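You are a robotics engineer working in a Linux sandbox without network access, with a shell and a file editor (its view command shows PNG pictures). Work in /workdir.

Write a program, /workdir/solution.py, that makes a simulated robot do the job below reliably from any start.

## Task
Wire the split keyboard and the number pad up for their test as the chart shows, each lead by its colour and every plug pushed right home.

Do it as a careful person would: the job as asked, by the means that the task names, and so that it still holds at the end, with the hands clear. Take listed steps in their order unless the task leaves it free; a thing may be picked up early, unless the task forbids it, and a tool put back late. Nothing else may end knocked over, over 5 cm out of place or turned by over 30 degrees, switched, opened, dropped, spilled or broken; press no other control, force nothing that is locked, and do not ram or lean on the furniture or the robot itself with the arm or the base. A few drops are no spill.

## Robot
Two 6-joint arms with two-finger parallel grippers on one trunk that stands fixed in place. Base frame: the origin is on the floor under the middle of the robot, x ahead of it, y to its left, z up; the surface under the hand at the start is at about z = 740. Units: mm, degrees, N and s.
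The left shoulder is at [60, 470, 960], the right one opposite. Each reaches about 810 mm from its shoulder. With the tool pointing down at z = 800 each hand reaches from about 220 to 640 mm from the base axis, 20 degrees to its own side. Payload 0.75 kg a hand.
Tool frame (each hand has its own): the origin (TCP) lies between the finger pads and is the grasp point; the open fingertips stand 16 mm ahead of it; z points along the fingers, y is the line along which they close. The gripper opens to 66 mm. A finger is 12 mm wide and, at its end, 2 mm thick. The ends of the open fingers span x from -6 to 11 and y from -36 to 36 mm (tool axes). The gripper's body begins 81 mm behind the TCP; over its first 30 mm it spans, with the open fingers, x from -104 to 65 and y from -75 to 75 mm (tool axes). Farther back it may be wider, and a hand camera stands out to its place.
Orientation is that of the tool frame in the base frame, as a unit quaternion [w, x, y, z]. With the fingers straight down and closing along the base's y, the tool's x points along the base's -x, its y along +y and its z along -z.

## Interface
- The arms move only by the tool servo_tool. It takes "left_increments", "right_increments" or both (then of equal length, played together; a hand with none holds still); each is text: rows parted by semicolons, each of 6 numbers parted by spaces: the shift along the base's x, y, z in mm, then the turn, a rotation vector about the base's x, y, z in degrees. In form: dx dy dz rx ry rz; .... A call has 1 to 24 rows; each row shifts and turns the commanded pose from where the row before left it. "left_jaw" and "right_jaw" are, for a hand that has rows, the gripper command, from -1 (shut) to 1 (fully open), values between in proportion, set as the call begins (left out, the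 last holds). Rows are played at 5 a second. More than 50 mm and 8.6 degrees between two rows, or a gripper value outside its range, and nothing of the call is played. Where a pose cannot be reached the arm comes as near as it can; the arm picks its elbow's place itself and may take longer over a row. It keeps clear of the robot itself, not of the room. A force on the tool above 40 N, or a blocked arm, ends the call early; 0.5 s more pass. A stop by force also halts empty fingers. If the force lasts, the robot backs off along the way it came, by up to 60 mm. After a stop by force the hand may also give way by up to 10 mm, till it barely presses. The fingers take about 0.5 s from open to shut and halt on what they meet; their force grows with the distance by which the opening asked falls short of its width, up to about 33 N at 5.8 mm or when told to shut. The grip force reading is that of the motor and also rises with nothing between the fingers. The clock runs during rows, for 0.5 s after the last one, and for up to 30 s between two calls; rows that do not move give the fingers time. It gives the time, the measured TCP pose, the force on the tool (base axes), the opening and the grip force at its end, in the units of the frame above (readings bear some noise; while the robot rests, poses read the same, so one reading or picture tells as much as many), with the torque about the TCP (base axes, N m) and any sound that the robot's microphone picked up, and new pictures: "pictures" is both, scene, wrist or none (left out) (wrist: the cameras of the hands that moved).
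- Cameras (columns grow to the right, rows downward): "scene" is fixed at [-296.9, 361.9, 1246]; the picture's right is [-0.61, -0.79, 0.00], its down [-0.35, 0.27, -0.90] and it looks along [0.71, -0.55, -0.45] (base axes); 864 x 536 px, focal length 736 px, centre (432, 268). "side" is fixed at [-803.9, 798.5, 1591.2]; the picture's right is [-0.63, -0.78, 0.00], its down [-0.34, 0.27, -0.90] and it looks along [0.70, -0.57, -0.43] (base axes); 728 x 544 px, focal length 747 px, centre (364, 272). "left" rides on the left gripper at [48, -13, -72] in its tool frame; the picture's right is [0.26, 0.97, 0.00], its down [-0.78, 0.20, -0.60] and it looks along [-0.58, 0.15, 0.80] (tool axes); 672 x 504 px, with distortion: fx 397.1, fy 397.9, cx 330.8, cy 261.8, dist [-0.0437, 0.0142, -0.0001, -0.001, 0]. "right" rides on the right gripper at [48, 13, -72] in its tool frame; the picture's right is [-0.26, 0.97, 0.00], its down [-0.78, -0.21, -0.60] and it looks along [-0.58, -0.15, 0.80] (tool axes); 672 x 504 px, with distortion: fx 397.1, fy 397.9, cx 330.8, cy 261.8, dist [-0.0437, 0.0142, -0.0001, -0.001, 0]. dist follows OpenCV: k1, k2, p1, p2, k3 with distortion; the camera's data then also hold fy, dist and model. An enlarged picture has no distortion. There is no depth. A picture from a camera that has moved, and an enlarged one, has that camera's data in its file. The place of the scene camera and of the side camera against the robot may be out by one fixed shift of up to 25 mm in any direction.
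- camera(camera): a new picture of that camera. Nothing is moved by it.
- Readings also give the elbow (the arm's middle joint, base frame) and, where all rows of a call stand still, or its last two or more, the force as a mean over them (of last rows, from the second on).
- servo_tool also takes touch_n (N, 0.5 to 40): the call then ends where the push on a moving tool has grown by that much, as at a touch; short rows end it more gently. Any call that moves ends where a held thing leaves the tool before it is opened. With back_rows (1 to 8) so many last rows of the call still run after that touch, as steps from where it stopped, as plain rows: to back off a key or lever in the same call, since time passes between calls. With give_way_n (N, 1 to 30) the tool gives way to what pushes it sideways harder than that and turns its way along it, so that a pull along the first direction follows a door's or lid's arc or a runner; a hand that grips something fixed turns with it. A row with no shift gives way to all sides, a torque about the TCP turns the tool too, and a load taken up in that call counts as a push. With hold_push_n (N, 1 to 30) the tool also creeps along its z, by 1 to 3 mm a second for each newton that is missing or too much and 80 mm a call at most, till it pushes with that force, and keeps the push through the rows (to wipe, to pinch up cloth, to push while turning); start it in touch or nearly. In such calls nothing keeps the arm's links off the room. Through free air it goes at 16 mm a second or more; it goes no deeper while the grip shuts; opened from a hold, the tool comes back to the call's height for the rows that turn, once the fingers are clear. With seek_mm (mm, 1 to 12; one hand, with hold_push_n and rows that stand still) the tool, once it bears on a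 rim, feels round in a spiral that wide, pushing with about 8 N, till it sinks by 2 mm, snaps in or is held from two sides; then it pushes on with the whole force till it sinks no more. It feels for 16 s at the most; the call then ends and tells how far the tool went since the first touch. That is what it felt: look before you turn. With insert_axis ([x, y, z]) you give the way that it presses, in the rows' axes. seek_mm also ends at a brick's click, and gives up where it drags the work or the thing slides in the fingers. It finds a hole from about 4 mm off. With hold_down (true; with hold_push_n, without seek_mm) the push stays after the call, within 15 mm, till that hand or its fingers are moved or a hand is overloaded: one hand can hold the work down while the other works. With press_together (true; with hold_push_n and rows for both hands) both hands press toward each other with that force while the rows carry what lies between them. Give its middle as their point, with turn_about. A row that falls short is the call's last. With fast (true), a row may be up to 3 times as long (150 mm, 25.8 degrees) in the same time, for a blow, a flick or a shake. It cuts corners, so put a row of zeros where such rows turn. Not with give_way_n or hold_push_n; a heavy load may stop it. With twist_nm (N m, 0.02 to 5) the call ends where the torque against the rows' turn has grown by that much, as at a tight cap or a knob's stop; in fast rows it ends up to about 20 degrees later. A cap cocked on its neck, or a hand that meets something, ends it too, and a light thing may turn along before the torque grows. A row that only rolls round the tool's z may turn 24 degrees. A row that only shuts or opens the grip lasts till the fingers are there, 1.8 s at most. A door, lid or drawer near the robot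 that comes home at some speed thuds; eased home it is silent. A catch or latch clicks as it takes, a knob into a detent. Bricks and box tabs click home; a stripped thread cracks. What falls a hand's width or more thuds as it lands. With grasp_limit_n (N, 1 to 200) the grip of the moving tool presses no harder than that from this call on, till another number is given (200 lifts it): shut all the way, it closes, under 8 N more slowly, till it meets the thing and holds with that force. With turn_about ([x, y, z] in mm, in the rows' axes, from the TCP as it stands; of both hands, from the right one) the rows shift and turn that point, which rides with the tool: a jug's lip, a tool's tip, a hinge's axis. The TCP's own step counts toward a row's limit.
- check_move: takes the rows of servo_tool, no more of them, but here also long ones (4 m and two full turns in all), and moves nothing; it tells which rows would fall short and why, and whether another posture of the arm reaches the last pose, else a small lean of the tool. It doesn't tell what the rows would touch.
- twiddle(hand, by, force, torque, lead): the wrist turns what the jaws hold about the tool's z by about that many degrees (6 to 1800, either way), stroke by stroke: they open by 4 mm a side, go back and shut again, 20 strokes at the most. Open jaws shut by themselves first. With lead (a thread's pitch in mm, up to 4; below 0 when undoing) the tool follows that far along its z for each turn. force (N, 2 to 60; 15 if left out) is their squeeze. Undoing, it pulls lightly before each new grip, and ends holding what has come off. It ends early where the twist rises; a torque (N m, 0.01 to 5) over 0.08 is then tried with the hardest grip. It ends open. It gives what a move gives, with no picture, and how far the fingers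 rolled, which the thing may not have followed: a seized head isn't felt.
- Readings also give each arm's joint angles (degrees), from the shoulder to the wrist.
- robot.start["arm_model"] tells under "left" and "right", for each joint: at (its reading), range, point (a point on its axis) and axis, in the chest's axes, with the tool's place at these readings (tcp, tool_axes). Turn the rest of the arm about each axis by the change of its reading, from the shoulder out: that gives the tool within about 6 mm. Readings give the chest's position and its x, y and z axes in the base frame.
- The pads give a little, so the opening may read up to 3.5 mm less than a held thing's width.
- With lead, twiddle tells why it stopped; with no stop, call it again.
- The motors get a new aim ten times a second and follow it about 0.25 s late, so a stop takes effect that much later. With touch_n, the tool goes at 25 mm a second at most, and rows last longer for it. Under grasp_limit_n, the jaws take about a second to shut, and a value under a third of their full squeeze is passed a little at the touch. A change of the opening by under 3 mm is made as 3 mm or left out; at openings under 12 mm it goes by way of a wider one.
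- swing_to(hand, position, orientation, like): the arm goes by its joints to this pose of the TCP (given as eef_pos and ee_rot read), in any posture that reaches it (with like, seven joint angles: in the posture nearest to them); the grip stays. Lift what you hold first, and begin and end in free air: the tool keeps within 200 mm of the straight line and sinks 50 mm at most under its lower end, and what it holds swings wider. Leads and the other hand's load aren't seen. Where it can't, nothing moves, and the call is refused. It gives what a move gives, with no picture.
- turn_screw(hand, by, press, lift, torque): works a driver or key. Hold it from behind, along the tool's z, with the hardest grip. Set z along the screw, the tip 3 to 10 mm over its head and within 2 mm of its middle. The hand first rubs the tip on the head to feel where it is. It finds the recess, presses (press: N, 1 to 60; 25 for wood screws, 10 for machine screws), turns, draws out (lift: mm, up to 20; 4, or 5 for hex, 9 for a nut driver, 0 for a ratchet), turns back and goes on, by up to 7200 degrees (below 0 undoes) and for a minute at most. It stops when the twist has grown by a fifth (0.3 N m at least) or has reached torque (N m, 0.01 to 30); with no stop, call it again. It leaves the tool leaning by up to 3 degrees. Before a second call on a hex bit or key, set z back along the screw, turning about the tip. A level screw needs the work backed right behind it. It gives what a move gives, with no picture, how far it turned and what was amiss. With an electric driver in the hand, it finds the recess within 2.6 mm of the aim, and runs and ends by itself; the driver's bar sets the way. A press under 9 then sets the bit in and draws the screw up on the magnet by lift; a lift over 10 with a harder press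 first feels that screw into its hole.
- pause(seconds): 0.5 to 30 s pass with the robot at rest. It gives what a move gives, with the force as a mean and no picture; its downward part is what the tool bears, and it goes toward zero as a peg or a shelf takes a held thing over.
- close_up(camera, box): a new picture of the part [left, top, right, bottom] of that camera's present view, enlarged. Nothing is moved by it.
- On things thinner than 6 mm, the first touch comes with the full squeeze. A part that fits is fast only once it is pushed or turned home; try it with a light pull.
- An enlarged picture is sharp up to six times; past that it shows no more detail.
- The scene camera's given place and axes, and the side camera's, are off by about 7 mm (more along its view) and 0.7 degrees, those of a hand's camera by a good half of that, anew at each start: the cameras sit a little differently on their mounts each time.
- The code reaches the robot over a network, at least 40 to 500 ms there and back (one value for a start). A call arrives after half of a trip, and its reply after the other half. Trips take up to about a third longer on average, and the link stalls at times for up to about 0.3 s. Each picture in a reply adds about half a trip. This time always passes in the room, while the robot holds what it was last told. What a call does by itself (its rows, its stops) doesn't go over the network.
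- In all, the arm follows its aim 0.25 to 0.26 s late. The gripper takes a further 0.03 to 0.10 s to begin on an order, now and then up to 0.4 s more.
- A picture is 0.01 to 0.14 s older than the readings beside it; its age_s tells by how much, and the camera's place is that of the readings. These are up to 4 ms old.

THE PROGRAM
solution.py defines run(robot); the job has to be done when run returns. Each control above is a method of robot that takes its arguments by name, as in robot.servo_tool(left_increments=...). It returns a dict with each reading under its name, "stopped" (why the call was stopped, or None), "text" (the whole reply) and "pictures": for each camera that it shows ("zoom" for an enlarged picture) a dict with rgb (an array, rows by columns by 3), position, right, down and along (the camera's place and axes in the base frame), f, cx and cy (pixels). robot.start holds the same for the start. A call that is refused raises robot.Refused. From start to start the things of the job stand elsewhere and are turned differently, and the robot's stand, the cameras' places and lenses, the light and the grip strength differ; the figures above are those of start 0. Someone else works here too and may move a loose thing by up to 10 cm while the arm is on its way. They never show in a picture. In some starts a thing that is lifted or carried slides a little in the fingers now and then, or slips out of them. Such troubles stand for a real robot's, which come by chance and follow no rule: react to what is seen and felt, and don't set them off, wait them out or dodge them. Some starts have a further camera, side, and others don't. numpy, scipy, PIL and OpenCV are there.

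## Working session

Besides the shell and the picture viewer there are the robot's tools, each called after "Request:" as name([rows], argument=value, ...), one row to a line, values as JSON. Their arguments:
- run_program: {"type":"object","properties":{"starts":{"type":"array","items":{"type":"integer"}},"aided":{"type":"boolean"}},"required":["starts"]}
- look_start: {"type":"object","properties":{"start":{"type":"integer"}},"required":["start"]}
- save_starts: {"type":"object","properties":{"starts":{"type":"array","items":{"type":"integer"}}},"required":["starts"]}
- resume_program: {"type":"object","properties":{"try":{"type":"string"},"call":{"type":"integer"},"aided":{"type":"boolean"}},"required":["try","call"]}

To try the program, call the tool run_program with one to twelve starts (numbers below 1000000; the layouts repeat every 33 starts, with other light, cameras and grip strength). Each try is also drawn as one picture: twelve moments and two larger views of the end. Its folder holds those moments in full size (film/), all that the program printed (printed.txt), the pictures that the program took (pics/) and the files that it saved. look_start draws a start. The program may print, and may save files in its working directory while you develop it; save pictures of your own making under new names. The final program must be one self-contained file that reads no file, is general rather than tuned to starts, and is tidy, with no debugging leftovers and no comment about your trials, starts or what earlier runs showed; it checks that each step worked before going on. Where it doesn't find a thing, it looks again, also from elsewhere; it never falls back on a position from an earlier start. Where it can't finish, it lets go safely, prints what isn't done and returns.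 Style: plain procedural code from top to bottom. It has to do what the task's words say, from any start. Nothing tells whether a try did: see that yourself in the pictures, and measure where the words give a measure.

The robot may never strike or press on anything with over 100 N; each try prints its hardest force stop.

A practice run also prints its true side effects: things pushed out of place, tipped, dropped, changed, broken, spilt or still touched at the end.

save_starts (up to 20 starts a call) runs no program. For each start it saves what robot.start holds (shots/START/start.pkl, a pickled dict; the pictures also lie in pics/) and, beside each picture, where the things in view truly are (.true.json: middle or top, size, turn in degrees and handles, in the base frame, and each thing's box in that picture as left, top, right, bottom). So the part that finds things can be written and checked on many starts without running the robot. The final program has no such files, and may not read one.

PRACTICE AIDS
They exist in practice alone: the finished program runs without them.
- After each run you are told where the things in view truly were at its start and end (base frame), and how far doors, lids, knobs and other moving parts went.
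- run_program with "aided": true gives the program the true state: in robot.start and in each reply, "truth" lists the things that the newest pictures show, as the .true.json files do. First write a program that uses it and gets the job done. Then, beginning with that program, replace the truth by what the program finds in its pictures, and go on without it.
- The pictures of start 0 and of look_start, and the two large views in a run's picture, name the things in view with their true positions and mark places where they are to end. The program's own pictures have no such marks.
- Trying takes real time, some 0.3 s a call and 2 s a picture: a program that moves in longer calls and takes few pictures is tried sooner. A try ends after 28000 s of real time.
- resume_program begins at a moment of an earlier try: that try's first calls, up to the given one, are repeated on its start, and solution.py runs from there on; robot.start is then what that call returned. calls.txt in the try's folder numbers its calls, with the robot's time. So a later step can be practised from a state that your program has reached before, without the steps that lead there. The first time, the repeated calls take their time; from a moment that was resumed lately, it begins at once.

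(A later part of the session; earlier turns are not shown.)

```bash
cd /workdir; cat dev/job.py; cat dev/d3.py; cat dev/hooks.py
```

```text
from table import *  # DEV

# ---------------------------------------------------------------- plugging in

def see_held(arm, plug):
    """Fits the plug in the fingers anew. Gives the enlarged view, or None if the plug isn't there."""
    if not holds(arm, plug):
        return None
    view, held = look(arm, place(arm['pose'], PINCH - (8, 0, 0)), 1.9), plug['held']
    square = frame(turn([0, np.arctan2(held[2, 0], -held[0, 0]), 0]) @ DOWN, held[:3, 3] * (1, 0, 1))
    doubt = np.r_[3, 0.6, 2, np.radians([2, 5, 1.5])]
    pose, quality = fit_plug(view, plug['kind'], plug['colour'], view['hand'] @ square, doubt)
    jot(view, 'plug', kind=plug['kind'], colour=plug['colour'], pose=pose, quality=quality, hidden=True)  # DEV
    plug['held'] = inverse(view['hand']) @ pose
    say('held', six(plug['held'], frame(DOWN)) * [-1, 1, -1, 1, 1, 1], quality)  # DEV
    return view if quality > 0.4 else None


def pin_tip(plug):
    return plug['held'] @ frame(origin=(PINS[plug['kind']][0], 0, 0))


def hand_for(plug, socket, tip):
    """The hand's pose that holds the plug in line with a socket, its tip at this point from the mouth."""
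    mouth, hand = mouth_of(socket), inverse(pin_tip(plug))
    return frame(mouth[:3, :3] @ hand[:3, :3], mouth[:3, 3] + tip + hand[:3, 3])


def tip_at(arm, plug, socket):
    """Where the tip of the held plug is, from the mouth of a socket."""
    return as_kept(frame(socket['face'][:3, :3], (arm['pose'] @ pin_tip(plug))[:3, 3]), arm['pose'])[:3, 3] - mouth_of(socket)[:3, 3]


def stand_for(arm):
    """Where a plug's tip is held, from a socket, so that the mouth shows between the fingers."""
    return np.array([-18, 0.57 * arm['mount'][1, 3], 0])


def see_both(arm, plug, socket, doubt):
    """Holds the plug before its socket and fits both anew, the face within a doubt of its depth. Tells whether both were seen."""
    for aside in (0, 4, -4):
        go(arm, hand_for(plug, socket, stand_for(arm) + (0, aside, 0)), stride=10)
        view = see_held(arm, plug)
        if view is None:
            return False
        parts = [place(view['hand'] @ plug['held'], part) for part in plug_parts(plug['kind'])]
        views = [hiding(each, parts, 0.3) for each in (view, look(arm))]
        face, found, shown = fit_face(views, as_seen(socket['face'], view['hand']), socket['patches'], (6, 3, 1.5, 1), 0.7,
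                                      np.r_[doubt, 4, 4, np.radians([0.5] * 3)])
        for v in views: jot(v, 'face', pose=face, centres=[m['centre'] for m, _ in found])  # DEV
        say('face', six(as_kept(face, view['hand']), socket['face']), shown, len(found), ''.join(m['name'][0] for m, _ in found), max([norm(m[2]) for m in D['misses']]), true(socket['device']))  # DEV
        if len(found) > 2 or shows_mouth(socket, found):
            socket['face'] = as_kept(face, view['hand'])
            return True
    return False


def touch_face(arm, plug, socket):
    """Touches the face with the pin, beside the mouth, and corrects its depth along the camera's line of sight."""
    sight = as_seen(mouth_of(socket), arm['pose'])[:3, 3] - (arm['pose'] @ arm['mount'])[:3, 3]
    beside = np.array([0, np.sign(stand_for(arm)[1]) * (5 + MOUTHS[plug['kind']][1] / 2), 0])
    go(arm, hand_for(plug, socket, beside), stride=6, free=False)
    go(arm, hand_for(plug, socket, beside + (tip_at(arm, plug, socket)[0] + 1, 0, 0)), push=(4.5, 0, 0), stride=4, free=False)
    tip = tip_at(arm, plug, socket)
    say('touch', tip, tip - beside, arm['force'])  # DEV
    socket['face'] = moved(socket['face'], sight / sight[0] * tip[0])


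def enter(arm, plug, socket):
    """Feels the pin into the mouth with a light push, from one place after another. Tells whether it went in."""
    for spot in np.array([(0, 0, 0), (0, 0, 0.9), (0, 0, -0.9), (0, 1, 0.3), (0, -1, -0.3)]):
        settle(arm, hand_for(plug, socket, spot - (2.5, 0, 0)), (1.3, 0.6, 0.6), 3, pin_tip(plug)[:3, 3], stride=6)
        say('ready', spot, tip_at(arm, plug, socket))  # DEV
        go(arm, hand_for(plug, socket, spot + (0.7, 0, 0)), stride=3, free=False)
        drift = np.zeros(3)
        for step in range(6):
            tip = tip_at(arm, plug, socket)
            say('feel', step, tip, arm['force'])  # DEV
            if tip[0] > 1.4 or arm['snapped']:
                return True
            if step < 5:
                drift += 0.3 * np.clip(tip - spot, -2, 2) * (0, 1, 1)
                go(arm, hand_for(plug, socket, spot - drift + (0.6, 0, 0)), push=(4.5 * (tip[0] > -1.2 or step > 0), 0, 0), free=False)
    return False


def push_home(arm, plug, socket):
    """Pushes the plug in along its axis, harder and harder, rocks it if it sticks, and pushes once more when it has snapped."""
    length, force, tip = PINS[plug['kind']][0], 5, tip_at(arm, plug, socket)
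    axis = (tip - np.clip(tip, -1.2, 1.2)) * (0, 1, 1)
    rocks = [(0, 0, 0), (0, 0, 2), (0, 0, -2), (0, 2, 0), (0, -2, 0)]
    for _ in range(25):
        home, ahead = arm['snapped'], np.clip(length - 1 - tip[0], 1, 6 if force < 10 else 1)
        stopped = go(arm, hand_for(plug, socket, axis + rocks[0] + (tip[0] + ahead, 0, 0)), push=(force, 0, 0), stride=5, free=False)['stopped']
        before, tip = tip, tip_at(arm, plug, socket)
        say('push', force, rocks[0], tip, arm['snapped'], arm['force'], 'STOPPED' if stopped else '')  # DEV
        if not arm['snapped'] and (tip[0] < before[0] + 2.5 or tip[0] > length - 2):
            if force < 26 and len(rocks) == 5 and not stopped:
                force += 7
            else:
                force -= 4 * bool(stopped)
                rocks.pop(0)
        if home or not rocks or not holds(arm, plug):
            break


def insert(arm, plug, socket):
    """Brings the held plug to its socket and pushes it in. Tells whether it is in, home or not."""
    arm['snapped'] = False
    if see_held(arm, plug) is None:
        return False
    start, hand = arm['pose'], hand_for(plug, socket, stand_for(arm))
    go(arm, moved(start, (min(0, hand[0, 3] - 40 - start[0, 3]), 0, 0)), moved(hand, (-40, 0, CARRY - hand[2, 3])),
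       moved(hand, (-12, 0, 12)), stride=25)
    if not see_both(arm, plug, socket, 3):
        return False
    for _ in range(3):
        touch_face(arm, plug, socket)
        if not see_both(arm, plug, socket, 0.1):
            return False
        if enter(arm, plug, socket):
            push_home(arm, plug, socket)
        tip = tip_at(arm, plug, socket)
        say('TRY', plug['kind'], socket['device'], arm['side'], socket['tilt'], 'home', arm['snapped'], tip)  # DEV
        if not arm['snapped']: look(arm, place(arm['pose'], PINCH - (8, 0, 0)), 1.9); say('true', true(socket['device']), true(plug['colour'] + ' ' + plug['kind'] + ' plug'))  # DEV
        if arm['snapped'] or tip[0] > PINS[plug['kind']][0] / 2 + 1:
            return True
        inside = arm['pose']
        go(arm, hand_for(plug, socket, tip * (0, 1, 1) - (4, 0, 0)), stride=6, free=False)
        if not see_both(arm, plug, socket, 3):
            if tip[0] > 2:  # the pin sticks, and the keyboard has come along
                go(arm, inside, stride=6, push=(8, 0, 0), free=False)
            return tip[0] > 2
    return False


def push_again(arm, socket, out):
    """Takes hold of a plug that stands out of its socket by so much, and pushes it home. Tells whether it snapped."""
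    kind, hand = socket['kind'], hand_pose((0, 0, 0), 0, socket['tilt'])
    plug = {'kind': kind, 'colour': socket['colour'], 'grip': {'behind': HOLD, 'width': BODIES[kind][0]},
            'held': inverse(moved(hand, (-HOLD, 0, -1) - place(hand, PINCH)))}
    hand = hand_for(plug, socket, (PINS[kind][0] - out, 0, 0))
    settle(arm, backed(hand, 0, 20), 1.5, 2, opening=BODIES[kind][0] + 13)
    settle(arm, hand, 1, 2, stride=6)
    play(arm, [arm['aim']] * 4, 0)
    arm['snapped'] = False
    if see_held(arm, plug):
        push_home(arm, plug, socket)
    say('PUSH AGAIN', out, arm['snapped'])  # DEV
    let_go(arm, BODIES[kind][0])
    return arm['snapped']


# ---------------------------------------------------------------- the job

CHART = [('white', 'tester', 'MIC'), ('white', 'microphone', 'OUT'), ('black', 'tester', 'POWER'), ('black', 'supply', 'OUT'),
         ('red', 'right half', 'LINK'), ('red', 'left half', 'LINK'), ('yellow', 'number pad', 'USB'), ('yellow', 'tester', 'PAD'),
         ('blue', 'left half', 'USB'), ('blue', 'tester', 'KEYS')]  # the two ends of each lead, the left one first


def working_order(job, sockets):
    """The sockets in an order in which the leads that are in cover as few free plugs as may be, and no lead is pushed far."""
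    leads = list(zip(sockets[::2], sockets[1::2]))

    def cover(lead, later):
        left, right = (mouth_of(socket)[:2, 3] for socket in lead)
        angles = np.linspace(0, np.pi, 40)[:, None]
        loop = (left + right) / 2 + np.cos(angles) * (left - right) / 2 - np.sin(angles) ** 0.5 * (130 + norm(left - right) / 4, 0)
        plugs = [middle_of(socket['plug']['pose'])[:2] for socket in later if socket['plug']]
        return sum(max(0, 1 - norm(loop - plug, axis=1).min() / 45)
                   + sum(6 * max(0, 1 - norm(end - (25, 0) - plug) / 75) for end in (left, right)) for plug in plugs)

    def push(socket):
        outward = np.sign(mouth_of(socket)[1, 3] - mouth_of(mate_of(job, socket))[1, 3])
        return outward * (socket['plug']['pose'][1, 3] - mouth_of(socket)[1, 3]) if socket['plug'] else np.inf

    costs = np.array([[cover(lead, later) for later in leads] for lead in leads])
    order = min(itertools.permutations(range(len(leads))), key=lambda order: sum(costs[pair] for pair in itertools.combinations(order, 2)))
    say('ORDER', [leads[k][0]['colour'] for k in order], costs)  # DEV
    return [socket for k in order for socket in sorted(leads[k], key=push)]


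def check_socket(job, socket):
    """Looks at a socket, notes whether a plug is in it and home, and pushes on one that stands out. Tells whether it was seen."""
    seen = face_again(take_arm(job, socket['side']), socket)
    if seen is None and survey(job, socket):
        seen = face_again(job['arms'][socket['side']], socket)
    if seen is None:
        return False
    view, empty = seen
    out = None if empty else gap_at(socket, view)
    if out is None:
        socket['filled'] = socket['home'] = socket['home'] and not empty
    else:
        socket['filled'] = True
        socket['home'] = (socket['home'] and out < 2) or push_again(job['arms'][socket['side']], socket, out) or out < 1
    return True


def fetch(job, socket):
    """Finds a socket's plug, frees it if need be, and takes it up with the hand that serves the socket. Gives the plug, or None."""
    missed, sweeps = [], itertools.cycle((34, 48, 62))
    for _ in range(9):
        plug = find_plug(job, socket)
        if plug is None:
            return None
        say('PLUG', plug['colour'], plug['kind'], six(plug['pose']), socket['device'], 'room', row_line(job, plug['pose'][1, 3]) - middle_of(plug['pose'])[0])  # DEV
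        grip = min((make_grip(plug, behind, socket['tilt']) for behind in (HOLD, 13, 21)), key=lambda grip: round(grip['squeeze'] / 3))
        if not missed and can_take(job, socket['side'], plug['kind'], plug['pose'], grip):
            if pick_up(job, socket['side'], socket, grip):
                return plug
            missed.append(grip['behind'])
        elif len(missed) > 3 or not move_plug(job, socket, missed):
            sweep(job, socket, next(sweeps))
            missed.clear()
    return None


def plug_in(job, socket):
    """Sees to it that a socket has its plug home. Tells whether anything had to be done."""
    for attempt in range(4):
        if not check_socket(job, socket) or socket['home'] or attempt == 3:
            return attempt > 0
        if socket['filled']:
            continue
        arm, plug = job['arms'][socket['side']], fetch(job, socket)
        if plug is None:
            return True
        socket['filled'], socket['home'] = insert(arm, plug, socket), arm['snapped']
        if socket['filled'] or not holds(arm, plug):
            let_go(arm, plug['grip']['width'])
        else:
            go(arm, backed(arm['pose'], 15, 0), backed(arm['pose'], 40, CARRY - arm['pose'][2, 3]), stride=15)
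            put_down(arm, plug, next(free_places(job, socket), plug['pose']))
            if 'screws' in FACES[socket['device']]:
                push_to_rail(job, socket['device'])


def prepare(job):
    """Finds the devices, their sockets and the plugs. Gives the sockets that can be served, in the order to serve them in."""
    for arm in job['arms'].values():
        calibrate(arm)
    if not find_row(job):
        return []
    for device in FACES:
        if 'screws' in FACES[device]:
            push_to_rail(job, device)
        for socket in sorted(job['sockets'], key=lambda socket: socket['across']):
            if socket['device'] == device:
                survey(job, socket)
    sockets = [socket for socket in job['sockets'] if 'face' in socket and 'face' in mate_of(job, socket)]
    for stand in STANDS[4::-1]:
        overview(job, sockets, *stand)
    for socket in sorted(sockets, key=lambda socket: -max(socket['hints'], key=lambda hint: hint[0], default=(0, (0, 0)))[1][1]):
        find_plug(job, socket)
    return working_order(job, sockets)


def run(robot):
    robot = Spy(robot)  # DEV
    job = {'arms': {side: make_arm(robot, side) for side in PARK}, 'chance': np.random.default_rng(0), 'sockets': []}
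    for colour, device, label in CHART:
        kind, across = FACES[device]['sockets'][label]
        job['sockets'].append({'colour': colour, 'device': device, 'label': label, 'kind': kind, 'across': across,
                               'filled': False, 'home': False, 'plug': None, 'hints': []})
    job = restore(robot) or job  # DEV
    order = prepare(job) if 'order' not in job else job['order']  # DEV-ALT order = prepare(job)
    job['order'] = order = wanted(order)  # DEV
    for _ in range(4):
        busy = False
        for socket in order:
            if job.get('at') not in (None, (socket['colour'], socket['device'])): continue  # DEV
            job['at'] = (socket['colour'], socket['device']); checkpoint(socket['colour'] + ' ' + socket['device'], job); job['at'] = None  # DEV
            busy |= plug_in(job, socket)
            say('RESULT', socket['colour'], socket['device'], socket['home'])  # DEV
            if D['calls'] > 1300: break  # DEV
        if not busy:
            break
    for side, arm in job['arms'].items():
        fly(arm, hand_pose(PARK[side]), OPEN)
    for socket in job['sockets']:
        if not socket['home']:
            print('Not done: the %(colour)s lead is not in the %(label)s socket of the %(device)s.' % socket)
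import sys,pickle,glob; sys.path.insert(0,'/workdir/dev')
from job import *
from view import load,marks
def straight_edges(view):
    lines = cv2.createLineSegmentDetector().detect(np.uint8(np.clip(view['grey'] * 120 / np.median(view['grey']), 0, 255)))[0].reshape(-1, 2, 2)
    length = norm(lines[:, 0] - lines[:, 1], axis=1)
    keep = (length > 25) & (sample(cv2.erode(view['clear'],np.ones((7,7))), lines.mean(1)[:, None])[:, 0] > 0.99)
    flat = cv2.undistortPoints(((lines[keep] - view['centre']) / view['focal']).reshape(-1, 1, 2), np.eye(3), view['dist']).reshape(-1, 2, 2)
    rays = np.dstack([flat, np.ones(flat.shape[:2])]) @ view['pose'][:3, :3].T
    normals = np.cross(rays[:, 0], rays[:, 1])
    return normals / norm(normals, axis=1)[:, None], length[keep], lines[keep]
def twist(views):
    data=[(v['hand'][:3,:3],*straight_edges(v)[:2]) for v in views]
    normals=np.vstack([n@R for R,n,l in data]); axes=np.vstack([np.repeat(R[None],len(l),0) for R,n,l in data]); length=np.concatenate([l for _,_,l in data])
    step=np.zeros(3)
    for width in (5,3,2,1.2,0.8,0.5,0.5,0.4):
        n=normals@turn(step).T
        miss=np.einsum('kij,kj->ki',axes,n)
        which=abs(miss).argmin(1); k=np.arange(len(n)); m=miss[k,which]
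        slope=np.cross(n,axes[k,which])
        w=length/(1+(m/np.radians(width))**2)**2
        step=turn_vector(turn(-np.linalg.solve((slope.T*w)@slope+np.eye(3),(slope.T*w)@m))@turn(step))
    return step, np.linalg.eigvalsh((slope.T*w)@slope)
if __name__=='__main__':
  for run in sys.argv[1:]:
    run=run.replace('_','_start'); print(run)
    last={}
    for n,tag,d in marks(run):
        if tag=='face' and n<110: last[n]=d
    per={'left':[],'right':[]}
    for n,d in last.items():
        v=load(run,n)
        if v['width']<60 or v['focal'][0]>500: continue
        s,e=twist([v]); R=v['hand'][:3,:3]; per[v['side']].append(v)
        ref=turn_vector(R.T@d['pose'][:3,:3].T@R)
        print('  ',n,v['side'][0],np.int32(v['hand'][:3,3]),np.degrees(s),np.int32(e),'face',np.degrees(ref),len(d['centres']))
    for side,vs in per.items(): print('  ALL',side,np.degrees(twist(vs)[0]))
"""Development hooks: logging, picture keeping, checkpoints."""
import sys, os, time, pickle, cv2, numpy as np
np.set_printoptions(precision=2, suppress=True, linewidth=200)
D = {'calls': 0, 'views': 0, 'out': None, 't0': time.time(), 'truth': {}, 'moves': []}
def say(*a):
    if D['out'] is None: D['out'] = open('out.txt', 'w', buffering=1)
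    print(*[('%.2f' % x if isinstance(x, (float, np.floating)) else x) for x in a], file=D['out'])
def six(T, ref=None):
    from scipy.spatial.transform import Rotation
    if ref is not None: T = np.linalg.inv(ref) @ T
    return np.r_[T[:3, 3], np.degrees(Rotation.from_matrix(T[:3, :3]).as_rotvec())]
def trace_move(arm, reply, options, rows):
    extra = [l for l in reply['text'].split('\n') if not l.startswith(('time', 'left_', 'right_', 'chest', 'left joints', 'right joints'))]
    extra = [l[:90] for l in extra if not l.startswith('stops so far')]; opt = {k: v for k, v in options.items() if 'increments' not in k and 'jaw' not in k}
    say('    #%d %s' % (D['calls'], arm['side'][0]), rows, 'at', arm['pose'][:3, 3], 'aim', arm['aim'][:3, 3] - arm['pose'][:3, 3], 'F', np.round(arm['force']), 'w', arm['width'], opt or '', *extra, 't%.0f/%.0f' % (reply['time'], time.time() - D['t0']))
    D['moves'].append((D['calls'], arm['side'], arm['pose'], arm['aim'], arm['joints'], arm['force']))
def trace_view(arm, view):
    os.makedirs('v', exist_ok=True)
    n = view['n'] = D['calls']
    cv2.imwrite('v/%04d.png' % n, view['rgb'][:, :, ::-1].astype(np.uint8), [cv2.IMWRITE_PNG_COMPRESSION, 1])
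    meta = {k: v for k, v in view.items() if k not in ('rgb', 'soft', 'grey', 'clear')}
    meta.update(side=arm['side'], width=arm['width'], joints=arm['joints'], truth=D.get('last truth'))
    pickle.dump(meta, open('v/%04d.pkl' % n, 'wb'))
def jot(view, tag, **data):
    with open('marks.pkl', 'ab') as f: pickle.dump((view.get('n'), tag, data), f)
class Spy:
    def __init__(s, robot): s.robot = robot; s.start = robot.start; s.Refused = robot.Refused
    def __getattr__(s, name):
        if name.startswith('__'): raise AttributeError(name)
        f = getattr(s.robot, name)
        def call(**k):
            D['calls'] += 1
            r = f(**k)
            if r.get('truth'): D['last truth'] = r['truth']
            return r
        return call
    def __reduce__(s): return (int, (0,))
def checkpoint(name, state):
    pickle.dump((state, D['calls']), open('cp_%04d_%s.pkl' % (D['calls'], name.replace(' ', '_')), 'wb'))
    say('CHECKPOINT', D['calls'], name)
def restore(robot):
    """If this is a resumed try, the checkpoint whose readings match."""
    import glob
    if robot.start['time'] < 1: return None
    want = open('/workdir/tmp/resume.txt').read().split()
    start = os.getcwd().split('_start')[-1]
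    path = [p for p in want if '_start%s/' % start in p][0]
    state, D['calls'] = pickle.load(open(path, 'rb'))
    for arm in state['arms'].values(): arm['robot'] = robot
    say('RESUMED', path)
    return state
def true(name):
    t = [x for x in (D.get('last truth') or []) if all(w in x['name'] for w in name.split())]
    return 'T' + ' '.join('%s/%s/%s' % (np.round(x.get('centre', x.get('top')), 1).tolist(), x.get('yaw'), x.get('tilt', '')) for x in t[:2]) if t else ''
def wanted(order):
    only = open('/workdir/tmp/only.txt').read().split()
    return [s for s in order if not only or any(w in s['device'] for w in only)]
```

```bash
cd /workdir; cat dev/plugs.py; cat dev/fingers.py
```

```text
from faces import *  # DEV

# ---------------------------------------------------------------- the plugs
# A plug's frame: origin in its shoulder, where the pin leaves the body; x toward the tip, z up.

TABLE = 740.0
BODY, BOOT = 28.0, 10.0  # the lengths of a plug's body and of the boot behind it
MIDDLE = np.array([-BODY / 2, 0, 0])
CORD = 4.5  # the thickness of a lead
BODIES = {'small jack': (10.87, 10.87), 'large jack': (14.83, 14.83), 'power': (11.86, 11.86),
          'narrow usb': (15, 8.9), 'wide usb': (16, 9.9)}  # width, height
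PINS = {'small jack': (14, 3.4, 3.4), 'large jack': (30, 6.25, 6.25), 'power': (9.5, 5.5, 5.5),
        'narrow usb': (6.5, 8.3, 2.6), 'wide usb': (9, 12, 4.6)}  # length, width, height
TINTS = {'red': (1, -1, 0), 'yellow': (0, 1, -1), 'blue': (-1, 0, 1),
         'white': (1 / 3, 1 / 3, 1 / 3), 'black': (-1 / 3, -1 / 3, -1 / 3)}  # mixes of red, green and blue that grow with each colour


def plug_parts(kind):
    """The corner points of the convex parts of a plug: body, boot and pin."""
    (width, height), (length, broad, thick) = BODIES[kind], PINS[kind]
    angles = np.radians(np.arange(0, 360, 15) + 7.5)
    circle = np.stack([np.cos(angles), np.sin(angles)], 1)

    def ring(x, width, height, radius):
        return np.c_[np.full(len(angles), x), np.sign(circle) * [width / 2 - radius, height / 2 - radius] + radius * circle]

    flat = 'usb' in kind
    bevel = 1.4 if flat else 1.1
    body = [ring(x, width - 2 * less, height - 2 * less, (bevel if flat else width / 2) - less)
            for depth, less in ((0, bevel), (0.3 * bevel, 0.3 * bevel), (bevel, 0)) for x in (-depth, depth - BODY)]
    boot = [ring(x, 2 * radius, 2 * radius, radius) for x, radius in ((-BODY, 3.8), (-BODY - BOOT, 2.8))]
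    pin = [ring(x, broad - 2 * less, thick - 2 * less, 0.1 if flat else broad / 2 - less)
           for x, less in ((0, 0), (length - 2, 0), (length, 0.7 if flat else 0.25 * broad))]
    return [np.vstack(part) for part in (body, boot, pin)]


def outline(view, pose, parts, spacing):
    """Points on the visible outline of a plug, their outward directions in the picture, and which lie on the pin."""
    shown = [pixels(view, place(pose, part)).astype(np.float32) for part in parts]
    hulls = [cv2.convexHull(spots, returnPoints=False)[:, 0] for spots in shown]
    rims = [spots[hull] for spots, hull in zip(shown, hulls)]
    from_ahead = place(inverse(pose), view['pose'][:3, 3])[0] > 0
    rows = []
    for index, (part, hull, rim) in enumerate(zip(parts, hulls, rims)):
        covers = rims[:1] if index else rims[1:2 + from_ahead]
        ring = np.vstack([rim, rim[:1]])
        run = np.r_[0, np.cumsum(norm(np.diff(ring, axis=0), axis=1))]
        for at in np.arange(spacing / 2, run[-1], spacing):
            k = np.searchsorted(run, at) - 1
            share = (at - run[k]) / (run[k + 1] - run[k])
            out = (ring[k + 1] - ring[k])[::-1] * [1, -1] / (run[k + 1] - run[k])
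            probe = tuple(map(float, ring[k] + share * (ring[k + 1] - ring[k]) + 2 * out))
            point = part[hull[k]] * (1 - share) + part[hull[(k + 1) % len(hull)]] * share
            if point[0] > 0.5 - BODY - BOOT and all(cv2.pointPolygonTest(cover, probe, False) < 0 for cover in covers):
                rows.append(np.r_[point, out, index])
    rows = np.reshape(rows, (-1, 6))
    return rows[:, :3], rows[:, 3:5], rows[:, 5] == 2


def find_edges(view, colour, spots, outs, on_pin, reach):
    """For each point of an outline: where the nearest sharp edge lies, how sharp it is (0 to 1), and whether it is in view."""
    steps = np.arange(-int(reach) - 2, int(reach) + 3)
    sides = np.stack([-outs[:, 1], outs[:, 0]], 1)
    grid = spots[:, None] + steps[None, :, None] * outs[:, None]
    rgb = np.mean([cv2.remap(view['soft'], (grid + k * sides[:, None]).astype(np.float32), None, cv2.INTER_LINEAR,
                             borderMode=cv2.BORDER_REPLICATE) for k in (-3, -1.5, 0, 1.5, 3)], 0)
    level, own = rgb.mean(2), rgb @ TINTS[colour]
    fall = np.where(on_pin[:, None], abs(level[:, :-2] - level[:, 2:]), own[:, :-2] - own[:, 2:]) / (level.mean(1, keepdims=True) + 15)
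    crests = np.clip(fall[:, 1:-1], 0, None) * (fall[:, 1:-1] >= fall[:, :-2]) * (fall[:, 1:-1] > fall[:, 2:])
    best = np.argmax(np.sqrt(crests) * np.exp(-0.5 * (steps[2:-2] / reach) ** 2), 1)
    rows = np.arange(len(spots))
    before, at, after = (fall[rows, best + k] for k in range(3))
    offset = steps[2:-2][best] + np.clip(0.5 * (before - after) / (before - 2 * at + after - 1e-9), -1, 1)
    shown = sample(view['clear'], spots[:, None] + np.array([-3, 3])[:, None] * outs[:, None]).min(1) > 0.99
    return spots + outs * offset[:, None], shown * crests[rows, best] ** 2 / (crests[rows, best] ** 2 + 0.06 ** 2), shown


def fit_plug(view, kind, colour, guess, doubt):
    """The pose of a plug from its outline, and the share of that outline that the picture bears out."""
    parts, middle, step = plug_parts(kind), frame(origin=MIDDLE), np.zeros(6)

    def posed(step):
        return guess @ middle @ nudge(step) @ inverse(middle)

    def offsets(step):
        return ((pixels(view, place(posed(step), points)) - edges) * outs).sum(1) / scale

    for reach in (3, 2, 1.5, 1, 0.6, 0.4):
        scale = view['focal'][0] / norm(posed(step)[:3, 3] - view['pose'][:3, 3])
        points, outs, on_pin = outline(view, posed(step), parts, 1.2 * scale)
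        if len(points) < 8:
            return guess, 0.0
        edges, sharp, shown = find_edges(view, colour, pixels(view, place(posed(step), points)), outs, on_pin, max(2, reach * scale))
        weight = sharp * np.where(on_pin, 0.6 if 'usb' in kind else 0.3, 1) / (reach / 4)
        step = solve(lambda step: (offsets(step) * weight)[:, None], step, doubt, 2)
    return posed(step), (sharp * np.exp(-0.5 * (offsets(step) / max(0.25, 0.9 / scale)) ** 2)).sum() / max(shown.sum(), 0.3 * len(shown))


def table_map(view, plane, low, high, density=1):
    """The view as it falls on a part of a frame's x-y plane (rows along x), and where it is clear."""
    x, y = np.meshgrid(*[np.arange(start, end, 1 / density) for start, end in zip(low, high)], indexing='ij')
    spots = pixels(view, place(plane, np.stack([x, y, 0 * x], -1)))
    return sample(view['rgb'], spots), cv2.erode(np.float32(sample(view['clear'], spots) > 0.99), np.ones((3, 3)))


def colour_share(rgb, clear, colour):
    """From 0 to 1: whether a pixel of a map of the table may have a lead's colour."""
    light = rgb.mean(2)
    if colour not in ('white', 'black'):
        return clear * np.clip((rgb @ TINTS[colour] / (light + 8) - (0.5 if colour == 'red' else 0.3)) / 0.2, 0, 1)
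    plain = clear * np.clip((0.45 - np.ptp(rgb, axis=2) / (light + 15)) / 0.1, 0, 1)
    sign = 1 if colour == 'white' else -1
    even = cv2.morphologyEx(clear * sign * np.log((cv2.blur(light, (3, 3)) + 8) / (np.median(light) + 8)), cv2.MORPH_CLOSE, np.ones((7, 7)))
    return plain * np.clip((cv2.morphologyEx(even, cv2.MORPH_TOPHAT, np.ones((35, 35))) - 0.08) / 0.15, 0, 1)


def spot_plugs(view, kind, colour, low, high):
    """Where plugs of a colour seem to lie in a part of the table: (score, pose), the best first."""
    width, height = BODIES[kind]
    level, eye = TABLE + height / 2, view['pose'][:3, 3]
    rgb, clear = table_map(view, frame(origin=(0, 0, level)), low, high)
    own = np.float32(colour_share(rgb, clear, colour))
    seeds = 2 * np.argwhere(cv2.blur(own, (5, 5))[::2, ::2] > 0.6)
    if not len(seeds):
        return []
    rgb = cv2.GaussianBlur(rgb, (0, 0), 0.7)
    rise = np.stack(np.gradient(rgb @ TINTS[colour]), -1) / (rgb.mean(2, keepdims=True) + 10)
    rise = cv2.GaussianBlur(np.float32(clear[..., None] * rise / np.hypot(norm(rise, axis=2, keepdims=True), 0.07)), (0, 0), 0.8)
    layers, nearby = np.dstack([rise, own, 1 - clear]), cv2.dilate(cv2.blur(own, (3, 3)), np.ones((15, 15)))
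    # Edges of the plug seen from above: place along it, half-width there, half-height there; ends have a half-width of zero.
    end = BODY / 2
    edges = [(x, width / 2, height / 2) for x in np.linspace(3 - end, end - 3, 5)]
    edges += [(-end - x, radius, radius) for x, radius in ((6, 3.2), (14, CORD / 2), (20, CORD / 2))]
    slopes, yaws = (seeds + low - eye[:2]) / (eye[2] - level), np.radians(np.arange(0, 360, 6))
    scores = np.zeros((len(seeds), len(yaws)))
    for k, yaw in enumerate(yaws):
        along, across = turn([0, 0, yaw])[:2, :2].T

        def at(points, image=layers):
            return sample(image, (seeds[:, None] + points)[..., ::-1])

        def falling(points, out):
            seen = at(points)
            return np.clip(-seen[..., :2] @ out, 0, 1) + 0.25 * seen[..., 3]

        x, side, top = np.transpose(edges)
        slant = abs(slopes @ across)[:, None]
        reach = np.where((side != top) & ('usb' in kind), side + 0.8 * top * slant, np.hypot(side, top * slant))
        flanks = [falling(x[:, None] * along + sign * reach[..., None] * across, sign * across) for sign in (-1, 1)]
        reach = end + 0.3 * height * abs(slopes @ along)[:, None, None]
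        corners = np.outer((-1, 1), across) * (width / 2 - 2)
        ends = [falling(sign * reach * along + corners, sign * along).mean(1) for sign in (-1, 1)]
        filled = at(np.outer((-9, -3, 3, 9), along))[..., 2:].sum(2).mean(1)
        cord = at(np.outer((-1, 1), along) * (end + 42), nearby) @ (1, -1)
        parts = [flank[:, :5].mean(1) for flank in flanks] + [np.mean(flanks, (0, 2), where=np.arange(8) > 4), np.mean(ends, 0)]
        scores[:, k] = np.prod(parts, 0) ** 0.25 * filled * (1 + 0.1 * cord)
    best, found = scores.max(1), []
    for index in np.argsort(-best)[:np.sum(best > 0.35)]:
        if all(norm(seeds[index] - seeds[other]) > 16 for other in found):
            found.append(index)
    return [(best[k], frame(turn([0, 0, yaws[scores[k].argmax()]]), np.r_[seeds[k] + low, level]) @ frame(origin=-MIDDLE))
            for k in found]


def level_frame(pose):
    return frame(turn([0, 0, np.radians(heading(pose))]), pose[:3, 3])


def clutter_around(plug, views):
    """The points, in a plug's level frame, where other things have sharp edges; the first view that shows a place counts."""
    parts = [place(plug['pose'], part) for part in plug_parts(plug['kind'])]
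    sharp, known = False, False
    for view in views:
        rgb, clear = table_map(hiding(view, parts, 0.4), level_frame(plug['pose']), (-160, -120), (60, 120), 2)
        steep = 2 * np.hypot(*np.gradient(np.log(cv2.GaussianBlur(rgb, (0, 0), 0.7) + 12), axis=(0, 1))).max(2)
        clear = cv2.erode(clear, np.ones((2, 2))) > 0
        sharp, known = np.where(known, sharp, clear & (steep > 0.2)), known | clear
    return np.argwhere(sharp) / 2 + (-160, -120)
from plugs import *  # DEV

# ---------------------------------------------------------------- the fingers, in the tool frame

TOE, HEEL = np.array([-2.1, 0, 15.7]), np.array([7.6, 0, 16])  # the corners of a fingertip, far from the camera and near it
PINCH = np.array([2.75, 0, 11.5])  # where the axis of a held plug passes between the fingertips
FINGER = np.array([TOE, HEEL, (-2.1, 2.1, 15.7), (7.6, 2.1, 16), (-9, 1.9, -4), (11.9, 10.2, -4), (-19.5, 4.8, -34),
                   (16, 3.4, -24), (16.2, 18.3, -24), (-28, 7, -58), (20, 7, -50), (22, 36, -58)])  # y counts from its pad


def both_fingers(points, width):
    return [(points + (0, width / 2, 0)) * (1, side, 1) for side in (1, -1)]


def fit_mount(view, width):
    """The camera's true place on the hand, from the outline of the fingertips in a view given in the tool frame, and a quality."""
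    near, far = both_fingers(FINGER[[[4, 0], [0, 1], [3, 5]]], width)
    lines = np.vstack([near, far[:, ::-1]])
    points = (lines[:, :1] + np.diff(lines, axis=1) * np.linspace(0.1, 0.9, 12)[:, None]).reshape(-1, 3)
    along = np.diff(pixels(view, lines), axis=1)[:, 0]
    outs = np.repeat(along[:, ::-1] * [1, -1] / norm(along, axis=1)[:, None], 12, 0)
    local = place(inverse(view['pose']), points)
    shifts = np.mgrid[-11:11.1:0.8, -11:11.1:0.8, -18:18.1:2].reshape(3, -1).T
    spots = pixels(view, place(view['pose'], local + shifts[:, None]))
    light = np.log(view['soft'].mean(2) + 8)
    contrast = np.clip(sample(light, spots + 3 * outs) - sample(light, spots - 3 * outs), -0.2, 0.2).mean(1)
    step = np.r_[shifts[contrast.argmax()], 0, 0, 0]

    def seen(step):
        return pixels(view, place(view['pose'] @ nudge(step), local))

    def misses(step):
        return (((seen(step) - edges) * outs).sum(1) * sharp * 4 / reach)[:, None]

    for reach in (6, 4, 3):
        edges, sharp, _ = find_edges(view, 'black', seen(step), outs, np.zeros(len(outs), bool), reach)
        step = solve(misses, step, np.r_[4, 4, 6, np.radians([0.3] * 3)], 2)
    return view['pose'] @ inverse(nudge(step)), np.mean(sharp * (abs(misses(step)[:, 0]) < 1))
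```

```bash
cd /workdir; cat dev/table.py; cat dev/log.sh; cat dev/view.py
```

```text
from devices import *  # DEV

# ---------------------------------------------------------------- finding the plugs on the table

STANDS = list(itertools.product((-10, -24, 0), (460, 300, 120, -60, -240)))  # for overviews: the hand's tilt, its y from the tester's


def bench(job):
    """The corners of the table before the devices."""
    return job['places']['tester'][:2] + BENCH


def middle_of(pose):
    return place(pose, MIDDLE)


def row_line(job, y):
    """How far ahead the devices' faces stand at this place along the row."""
    places = np.array(sorted(job['places'].values(), key=lambda point: point[1]))
    return np.interp(y, places[:, 1], places[:, 0])


def mate_of(job, socket):
    return next(other for other in job['sockets'] if other['colour'] == socket['colour'] and other is not socket)


def spots_near(job, view, socket, point, radius):
    """Where plugs of a socket's colour seem to lie within a radius of a point: (score, pose), the best first."""
    low, high = np.clip(point[:2] + np.outer((-1, 1), (1, 1)) * (radius + 60), *(bench(job) + [(-50, 0), (70, 50)]))
    spots = spot_plugs(view, socket['kind'], socket['colour'], np.int32(low), np.int32(high))
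    return [(score, pose) for score, pose in spots if norm(middle_of(pose)[:2] - point[:2]) < radius]


def best_fit(view, colour, kinds, guesses):
    """The plug that the view bears out best, of these kinds and near one of these poses, or None."""
    doubt = np.r_[10, 10, 10, np.radians([4, 4, 10])]
    fits = [(*fit_plug(view, kind, colour, guess, doubt), kind) for kind in sorted(kinds) for guess in guesses]
    pose, quality, kind = max(fits, key=lambda fit: fit[1])
    jot(view, 'plug', kind=kind, colour=colour, pose=pose, quality=quality)  # DEV
    say('   fit', colour, kind, six(pose), quality, sorted([round(float(f[1]), 2) for f in fits])[::-1][1:])  # DEV
    return {'colour': colour, 'kind': kind, 'pose': pose} if quality > 0.48 else None


def over(job, point, side):
    """Takes a hand, if it can the one of this side, to where its camera looks down on a point of the table. Gives its arm."""
    point = (min(point[0], row_line(job, point[1]) - 45), max(point[1], job['arms']['right']['wall'] + 100), 885)
    poses = [backed(hand_pose(point, yaw, tilt), back, 0)
             for tilt, back in ((-15, 5), (0, 15), (15, 45), (30, 90)) for yaw in (0, 45, -45)]
    if not can_reach(job['arms'][side], poses[3]):
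        side = 'left' if point[1] > 0 else 'right'
    arm = take_arm(job, side)
    fly(arm, next((pose for pose in poses if can_reach(arm, pose)), poses[-3]), OPEN)
    return arm


def look_down_on(job, socket, point, radius):
    """Looks from above for a socket's plug near a point. Gives the plug, with the clutter around it, or None."""
    arm, mate = over(job, point, socket['side']), mate_of(job, socket)
    view = look(arm)
    spots = spots_near(job, view, socket, point, radius)
    say('down on', socket['colour'], point, radius, [(round(float(s), 2), np.int32(middle_of(p)[:2] - point[:2])) for s, p in spots])  # DEV
    for score, guess in spots[:3]:
        middle = middle_of(guess)
        if mate['filled'] and norm(middle[:2] - mouth_of(mate)[:2, 3]) < 75 and abs((heading(guess) + 90) % 180 - 90) < 20:
            continue
        if not mate['filled'] and mate['plug'] and norm(middle - middle_of(mate['plug']['pose'])) < 45:
            continue
        if norm(middle[:2] - point[:2]) > 55:
            socket['hints'].append((1 + score, middle, 50))
            continue
        near, kinds = look(arm, middle, 2.5), {socket['kind'], socket['kind'] if mate['filled'] else mate['kind']}
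        plug = best_fit(near, socket['colour'], kinds, (guess, guess @ frame(turn([0, 0, np.pi]), 2 * MIDDLE)))
        if plug and plug['kind'] == socket['kind']:
            return {**plug, 'clutter': clutter_around(plug, [near, view])}
    return None


def overview(job, sockets, tilt, y):
    """Looks at a part of the table from high up, and notes for these sockets where their plugs may lie."""
    centre = job['places']['tester'] + (-200, y, 0)
    arm = take_arm(job, 'left' if centre[1] > 0 else 'right')
    fly(arm, hand_pose((max(centre[0], 230), centre[1], 1000), 0, tilt), OPEN)
    view = look(arm)
    for socket in sockets:
        outward = np.sign(mouth_of(socket)[1, 3] - mouth_of(mate_of(job, socket))[1, 3])
        for score, pose in spots_near(job, view, socket, centre + (80, 0, 0), 260)[:4]:
            beyond = outward * (pose[1, 3] - mouth_of(socket)[1, 3])
            socket['hints'].append((score + np.clip(beyond + 90, -200, 0) / 400, middle_of(pose), 55))
            jot(view, 'points', points=[middle_of(pose)])  # DEV
    say('overview', tilt, y, [[(round(float(h[0]), 2), *np.int32(h[1][:2])) for h in s['hints']] for s in sockets][:1])  # DEV


def find_plug(job, socket):
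    """Looks for a socket's free plug: where it was last seen, and then all over the table. Gives the plug, or None."""
    last, socket['plug'] = socket['plug'], None
    expected = (last['pose'] if last else mouth_of(socket))[1, 3] - job['places']['tester'][1]
    stands = sorted(STANDS, key=lambda stand: abs(stand[1] - expected) + 8 * abs(stand[0] + 10))
    hints, tried = socket['hints'], []
    if last:
        hints.append((2, middle_of(last['pose']), 130))
    while not socket['plug'] and len(tried) < 12 and (hints or stands):
        hints.sort(key=lambda hint: hint[0])
        if stands and (not hints or hints[-1][0] < 0.3 + 0.02 * len(stands)):
            overview(job, [socket], *stands.pop(0))
            continue
        _, point, radius = hints.pop()
        if all(norm(point - other) > 25 for other in tried):
            tried.append(point)
            socket['plug'] = look_down_on(job, socket, point, radius)
    hints.clear()
    return socket['plug']


# ---------------------------------------------------------------- taking plugs up and laying them down
# A grip: how far behind its shoulder a plug is held, the hand's tilt, its lean to the side, whether it is turned
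# about, and the room between the plug and each open finger.

HOLD = 17.0  # how far behind its shoulder a plug is best held


def clutter_points(plug):
    return place(level_frame(plug['pose']), np.c_[plug['clutter'], np.zeros(len(plug['clutter']))])


def make_grip(plug, behind, tilt, lean=0, turned=0):
    """A grip whose open fingers keep inside the clutter around the plug; 'squeeze' tells how tight that is."""
    width = BODIES[plug['kind']][0] if behind < BODY + 5 else CORD + 1
    along, across = plug['clutter'].T
    gaps = [sign * across[(abs(along + behind) < 7) & (sign * across > width / 2 + 3 * (behind > BODY))] - width / 2 for sign in (1, -1)]
    gaps = np.array([np.sort(np.r_[each, np.full(9, 99)])[8] for each in gaps])
    left, right = np.clip(gaps - 2, 3, 6.5)
    return {'behind': behind, 'tilt': tilt, 'lean': lean, 'turned': turned, 'width': width,
            'opening': width + left + right, 'aside': (left - right) / 2, 'squeeze': np.clip(9 - gaps, 0, 6).sum()}


def backed(hand, back, up):
    """The hand drawn back and up, square to the line along which its fingers close."""
    ahead = np.cross(hand[:3, 1], (0, 0, 1))
    return moved(hand, (up * np.cross(ahead, hand[:3, 1]) - back * ahead) / norm(ahead))


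def grasp_pose(kind, pose, grip):
    """The hand's pose for a grip on a plug that lies at this pose, with the open fingertips just down on the table."""
    hand = hand_pose((0, 0, 0), heading(pose) + grip['turned'], grip['tilt'], grip['lean'])
    hand = moved(hand, place(level_frame(pose), (-grip['behind'], grip['aside'], 0)) - place(hand, PINCH))
    lowest = place(hand, np.vstack(both_fingers(FINGER[:4], grip['opening'])))[:, 2].min()
    return backed(hand, 0, middle_of(pose)[2] - BODIES[kind][1] / 2 - lowest)


def can_take(job, side, kind, pose, grip):
    """Whether a hand can come down on a plug with this grip, clear of the devices and of the plugs that are in."""
    hand = grasp_pose(kind, pose, grip)
    x, y, z = place(hand, np.vstack(both_fingers(FINGER, grip['opening']) + [GRIPPER, CAMERA])).T
    room = row_line(job, y) - x - 5
    for socket in job['sockets']:
        if socket['filled']:
            room -= 42 * ((abs(y - mouth_of(socket)[1, 3]) < 24) & (z > TABLE + 15))
    return room[z < TABLE + 85].min() > 0 and all(can_reach(job['arms'][side], backed(hand, *way)) for way in ((0, 0), (15, 32), (0, 70)))


def look_close(job, arm, socket, hand):
    """Looks at a socket's plug from a pose of the hand just over it and fits it anew. Tells whether it still lies there."""
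    plug = socket['plug']
    fly(arm, hand, 45)
    view = look(arm, middle_of(plug['pose']), 1.6)
    guesses = [moved(plug['pose'], middle_of(pose) - middle_of(plug['pose']))
               for _, pose in spots_near(job, view, socket, middle_of(plug['pose']), 35)[:2]]
    for farther in (0, -0.06, 0.06):
        seen = best_fit(view, plug['colour'], {plug['kind']},
                        [moved(pose, farther * (middle_of(pose) - view['pose'][:3, 3])) for pose in guesses + [plug['pose']]])
        if seen:
            plug.update(seen)
            return True
    return False


def let_go(arm, width):
    """Eases the push off, opens the fingers just enough and takes them away upward."""
    hand = arm['pose']
    go(arm, hand, free=False)
    play(arm, [arm['aim']] * 2, width + 12)
    go(arm, backed(hand, 2, 20), backed(hand, 20, 75), stride=20)


def holds(arm, plug):
    return plug['grip']['width'] - 3.5 < arm['width'] < plug['grip']['width'] + (0.5 if plug['grip']['behind'] < BODY else 1.5)


def pick_up(job, side, socket, grip):
    """Takes a socket's plug off the table and lifts it. Tells whether it is in the fingers."""
    arm, plug = take_arm(job, side), socket['plug']
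    say('PICK', side, {k: round(float(v), 1) for k, v in grip.items()})  # DEV
    plug['grip'] = grip
    if not look_close(job, arm, socket, backed(grasp_pose(plug['kind'], plug['pose'], {**grip, 'behind': min(grip['behind'], 25)}), 15, 32)):
        return False
    hand = grasp_pose(plug['kind'], plug['pose'], grip)
    settle(arm, backed(hand, 0, 17), 1.5, 2, opening=grip['opening'])
    go(arm, backed(hand, 0, -1), stride=6, free=False)
    say('down', six(arm['pose'], hand))  # DEV
    go(arm, moved(arm['pose'], (0, 0, 0.4)), free=False)
    play(arm, [arm['aim']] * 4, 0)
    plug['held'] = inverse(arm['pose']) @ plug['pose']
    say('gripped', arm['width'], holds(arm, plug), six(plug['held'], frame(DOWN)) * [-1, 1, -1, 1, 1, 1])  # DEV
    if not holds(arm, plug):
        let_go(arm, grip['opening'] - 10)
        return False
    along, across = plug['clutter'].T
    beside = (along > 5 - grip['behind']) & (along < PINS[plug['kind']][0]) & (abs(across) < BODIES[plug['kind']][0] / 2 + 4)
    if min(np.sum(beside & (across > 0)), np.sum(beside & (across < 0))) > 12:
        hand = moved(hand, plug['pose'][:3, 0] * (along[beside].min() - PINS[plug['kind']][0]) * (1, 1, 0) + (0, 0, 2))
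        say('BACK OUT')  # DEV
        go(arm, hand, stride=10, free=False)
    go(arm, backed(hand, 0, CARRY - hand[2, 3] if grip['behind'] < BODY else 35), stride=20)
    return holds(arm, plug)


def put_down(arm, plug, pose):
    """Lays the held plug on the table, placed and turned as the pose is."""
    hand = grasp_pose(plug['kind'], pose, {**plug['grip'], 'lean': 0, 'aside': 0})
    go(arm, moved(hand, (0, 0, arm['pose'][2, 3] - hand[2, 3])), moved(hand, (0, 0, 16)), stride=25)
    for height in (9, 4, -1, -6, -11, -16):
        if go(arm, moved(hand, (0, 0, height)), stride=6, free=False)['stopped'] or arm['pose'][2, 3] > hand[2, 3] + height + 2.5:
            break
    say('put', height, arm['pose'][:3, 3] - hand[:3, 3])  # DEV
    go(arm, moved(arm['pose'], (0, 0, 1.5)), free=False)
    let_go(arm, plug['grip']['width'])
    plug['pose'] = pose


def free_places(job, socket):
    """Places on the table where the hand that serves a socket could take its plug, the best first."""
    plug, (low, high) = socket['plug'], bench(job)
    clutter = clutter_points(plug)[::4]
    grip = make_grip({**plug, 'clutter': np.zeros((0, 2))}, HOLD, socket['tilt'])
    old, goal, ranked = middle_of(plug['pose']), mouth_of(socket)[:3, 3] - (120, 0, 0), []
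    for x, y, most in itertools.product(np.arange(280, high[0] - 50, 15), np.arange(low[1] + 120, high[1] - 50, 20), (90, 45)):
        new = frame(turn([0, 0, np.radians(np.clip(heading(plug['pose']), -most, most))]), (x, y, old[2])) @ frame(origin=-MIDDLE)
        way = norm(middle_of(new) - old)
        around = place(inverse(new), clutter)
        crowd = np.sum((abs(around[:, 0] + 12) < 32) & (abs(around[:, 1]) < 24))
        if way > 25:
            ranked.append((way + 0.6 * norm(middle_of(new) - goal) + 20 * np.sqrt(crowd) + (90 - most) / 2 + 15 * job['chance'].random(), new))
    for _, new in sorted(ranked, key=lambda entry: entry[0])[:400]:
        away = np.sign(new[1, 3] - job['arms'][socket['side']]['pivots'][0, 1])
        if all(can_take(job, socket['side'], plug['kind'], moved(new, shift), grip) for shift in ((-15, 0, 0), (15, 30 * away, 0))):
            yield new


def move_plug(job, socket, missed):
    """Lays a socket's plug on a free place where the hand that serves the socket can take it. Tells whether any hand got at it."""
    plug, ways = socket['plug'], []
    for behind, tilt, lean, turned in itertools.product((HOLD, 9, 24, 39, 47), (20, 5, 30, -10), (0, 8, -8, 15, -15), (0, 180)):
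        grip = make_grip(plug, behind, tilt, lean, turned)
        cost = grip['squeeze'] + abs(lean) / 3 + abs(tilt - 20) / 20 + turned / 60 + abs(behind - HOLD) / 10
        cost += sum(8 * (abs(behind - other) < 10) for other in missed) + len(missed) * job['chance'].random()
        ways += [(cost + (side != socket['side']), side, grip) for side in PARK]
    ways = (way for way in sorted(ways, key=lambda way: way[0]) if can_take(job, way[1], plug['kind'], plug['pose'], way[2]))
    ways = list(itertools.islice(ways, 12))
    for new in itertools.islice(free_places(job, socket), 60 if ways else 0):
        for _, side, grip in ways:
            if can_take(job, side, plug['kind'], new, {**grip, 'lean': 0}):
                say('MOVE to', six(new))  # DEV
                if pick_up(job, side, socket, grip):
                    put_down(job['arms'][side], plug, new)
                    missed.clear()
                else:
                    missed.append(grip['behind'])
                return True
    return False


def sweep(job, socket, behind):
    """Sweeps a plug that no hand can take toward the middle of the table, with the shut fingertips set down beside its cord."""
    plug, spot = socket['plug'], place(socket['plug']['pose'], (-behind, 0, 0))
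    room = row_line(job, spot[1]) - spot[0]
    way, corner, tilts, length = (-1, HEEL, (40, 32, 25), 70 - room) if room < spot[0] - 230 else (1, TOE, (-15, -25, -32), 280 - spot[0])
    others = clutter_points(plug) - middle_of(plug['pose'])
    free = np.sort(np.r_[way * others[(abs(others[:, 1]) < 22) & (way * others[:, 0] > 12), 0], np.full(9, 200)])[8] - 20
    length = max(np.clip(free, length - 24, length), 25)

    def hand_at(tilt):
        hand = hand_pose((0, 0, 0), 0, tilt)
        return moved(hand, place(plug['pose'], (-behind, 0, 0)) - place(hand, corner) - (7 * way, 0, BODIES[plug['kind']][1] / 2))

    options = [(side, tilt) for tilt in tilts for side in (('left', 'right') if spot[1] > 0 else ('right', 'left'))]
    side, tilt = next(((side, tilt) for side, tilt in options
                       if all(can_reach(job['arms'][side], moved(hand_at(tilt), (shift * way, 0, 0))) for shift in (-8, length + 7))), options[-2])
    say('SWEEP', side, tilt, way, 'room', room, 'length', length)  # DEV
    arm = take_arm(job, side)
    look_close(job, arm, socket, moved(hand_at(tilt), middle_of(plug['pose']) - spot + (min(0, 45 * way), 0, 45)))
    hand = hand_at(tilt)
    settle(arm, moved(hand, (14 * way, 0, 20)), 1.5, 2, opening=0)
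    go(arm, moved(hand, (0, 0, 17)), stride=6, free=False)
    hand[0, 3] += way * max(0, way * (arm['pose'][0, 3] - hand[0, 3]) - 1)
    go(arm, hand, stride=6, free=False)
    say('set down', arm['pose'][:3, 3] - hand_at(tilt)[:3, 3])  # DEV
    hand[2, 3] = arm['pose'][2, 3] + 0.5
    go(arm, moved(hand, (way * (length + 4), 0, 0)), stride=10, free=False)
    go(arm, moved(hand, (way * length, 0, 15)), moved(hand, (way * length, 0, 90)))
    plug['pose'] = moved(plug['pose'], (way * length, 0, 0))
#!/bin/bash
# log.sh RUN_START [pattern]: the main lines of a try
f=/workdir/runs/${1/_/_start}/out.txt
grep -v '^    #' $f | grep -E "${2:-^(ORDER|PLUG|PICK|MOVE|SWEEP|TRY|PUSH|gap|gripped|BACK|RESULT|CHECKP)}" | sed -E 's/np\.(float64|int32)//g; s/array//g; s/, dtype=int32//g; s/  +/ /g; s/(\.[0-9])[0-9]+ /\1 /g' | tr -d "'" | cut -c1-${3:-150}
"""view.py RUN n1,n2,.. [cols] [w] : pictures with overlays"""
import sys,pickle; sys.path.insert(0,'/workdir/dev'); sys.path.insert(0,'/workdir')
from job import *
from montage import montage
def load(run,n):
    import os
    while not os.path.exists(f'/workdir/runs/{run}/v/{n:04d}.pkl'): n+=1
    m=pickle.load(open(f'/workdir/runs/{run}/v/{n:04d}.pkl','rb')); rgb=cv2.imread(f'/workdir/runs/{run}/v/{n:04d}.png')[:,:,::-1].copy()
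    rgb=rgb.astype(np.float32); m.update(rgb=rgb,soft=cv2.GaussianBlur(rgb,(0,0),1.0),grey=rgb.mean(2),clear=np.ones(rgb.shape[:2],np.float32))
    return hiding(m,[place(m['hand'],f) for f in both_fingers(FINGER,m['width'])],0.4)
def marks(run):
    out=[]
    try:
        with open(f'/workdir/runs/{run}/marks.pkl','rb') as f:
            while True: out.append(pickle.load(f))
    except (EOFError,FileNotFoundError): return out
def line(im,pts,c,closed=True): cv2.polylines(im,[np.int32(np.reshape(pts,(-1,2))*16)],closed,c,1,cv2.LINE_AA,4)
def overlay(v,ms,gain=1.4):
    im=np.clip(v['rgb'][:,:,::-1]*gain,0,255).astype(np.uint8).copy()
    for n,tag,d in ms:
        if n!=v['n']: continue
        if tag=='plug':
            for part in plug_parts(d['kind']): line(im,cv2.convexHull(pixels(v,place(d['pose'],part)).astype(np.float32)),(0,255,0))
            if d.get('hidden'):
                for f in both_fingers(FINGER,v['width']): line(im,cv2.convexHull(pixels(v,place(v['hand'],f)).astype(np.float32)),(255,128,0))
        if tag=='face':
            cs=d.get('centres',[])
            for c in d.get('shown',[]): cv2.circle(im,tuple(np.int32(pixels(v,place(d['pose'],c)))),6,(0,0,255),1)
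            for c in cs: cv2.circle(im,tuple(np.int32(pixels(v,place(d['pose'],c)))),3,(0,255,255),-1)
        if tag=='points':
            for c in d['points']: cv2.circle(im,tuple(np.int32(pixels(v,c))),3,(255,0,255),-1)
    return im[::-1,::-1]
if __name__=='__main__':
    ims=[];lab=[];rest=[]
    for a in sys.argv[1:]:
        if ':' not in a: rest.append(a); continue
        run,ns=a.split(':'); run=run.replace('_','_start'); ms=marks(run)
        for n in ns.split(','):
            v=load(run,int(n.rstrip('p'))); ims.append(overlay(v,[] if n.endswith('p') else ms)); lab.append(a.split(':')[0]+' '+str(v['n']))
    cols=int(rest[0]) if rest else 3; w=int(rest[1]) if len(rest)>1 else 500
    cv2.imwrite('/workdir/tmp/m.png',montage(ims,cols,(w,w*3//4),lab))
```

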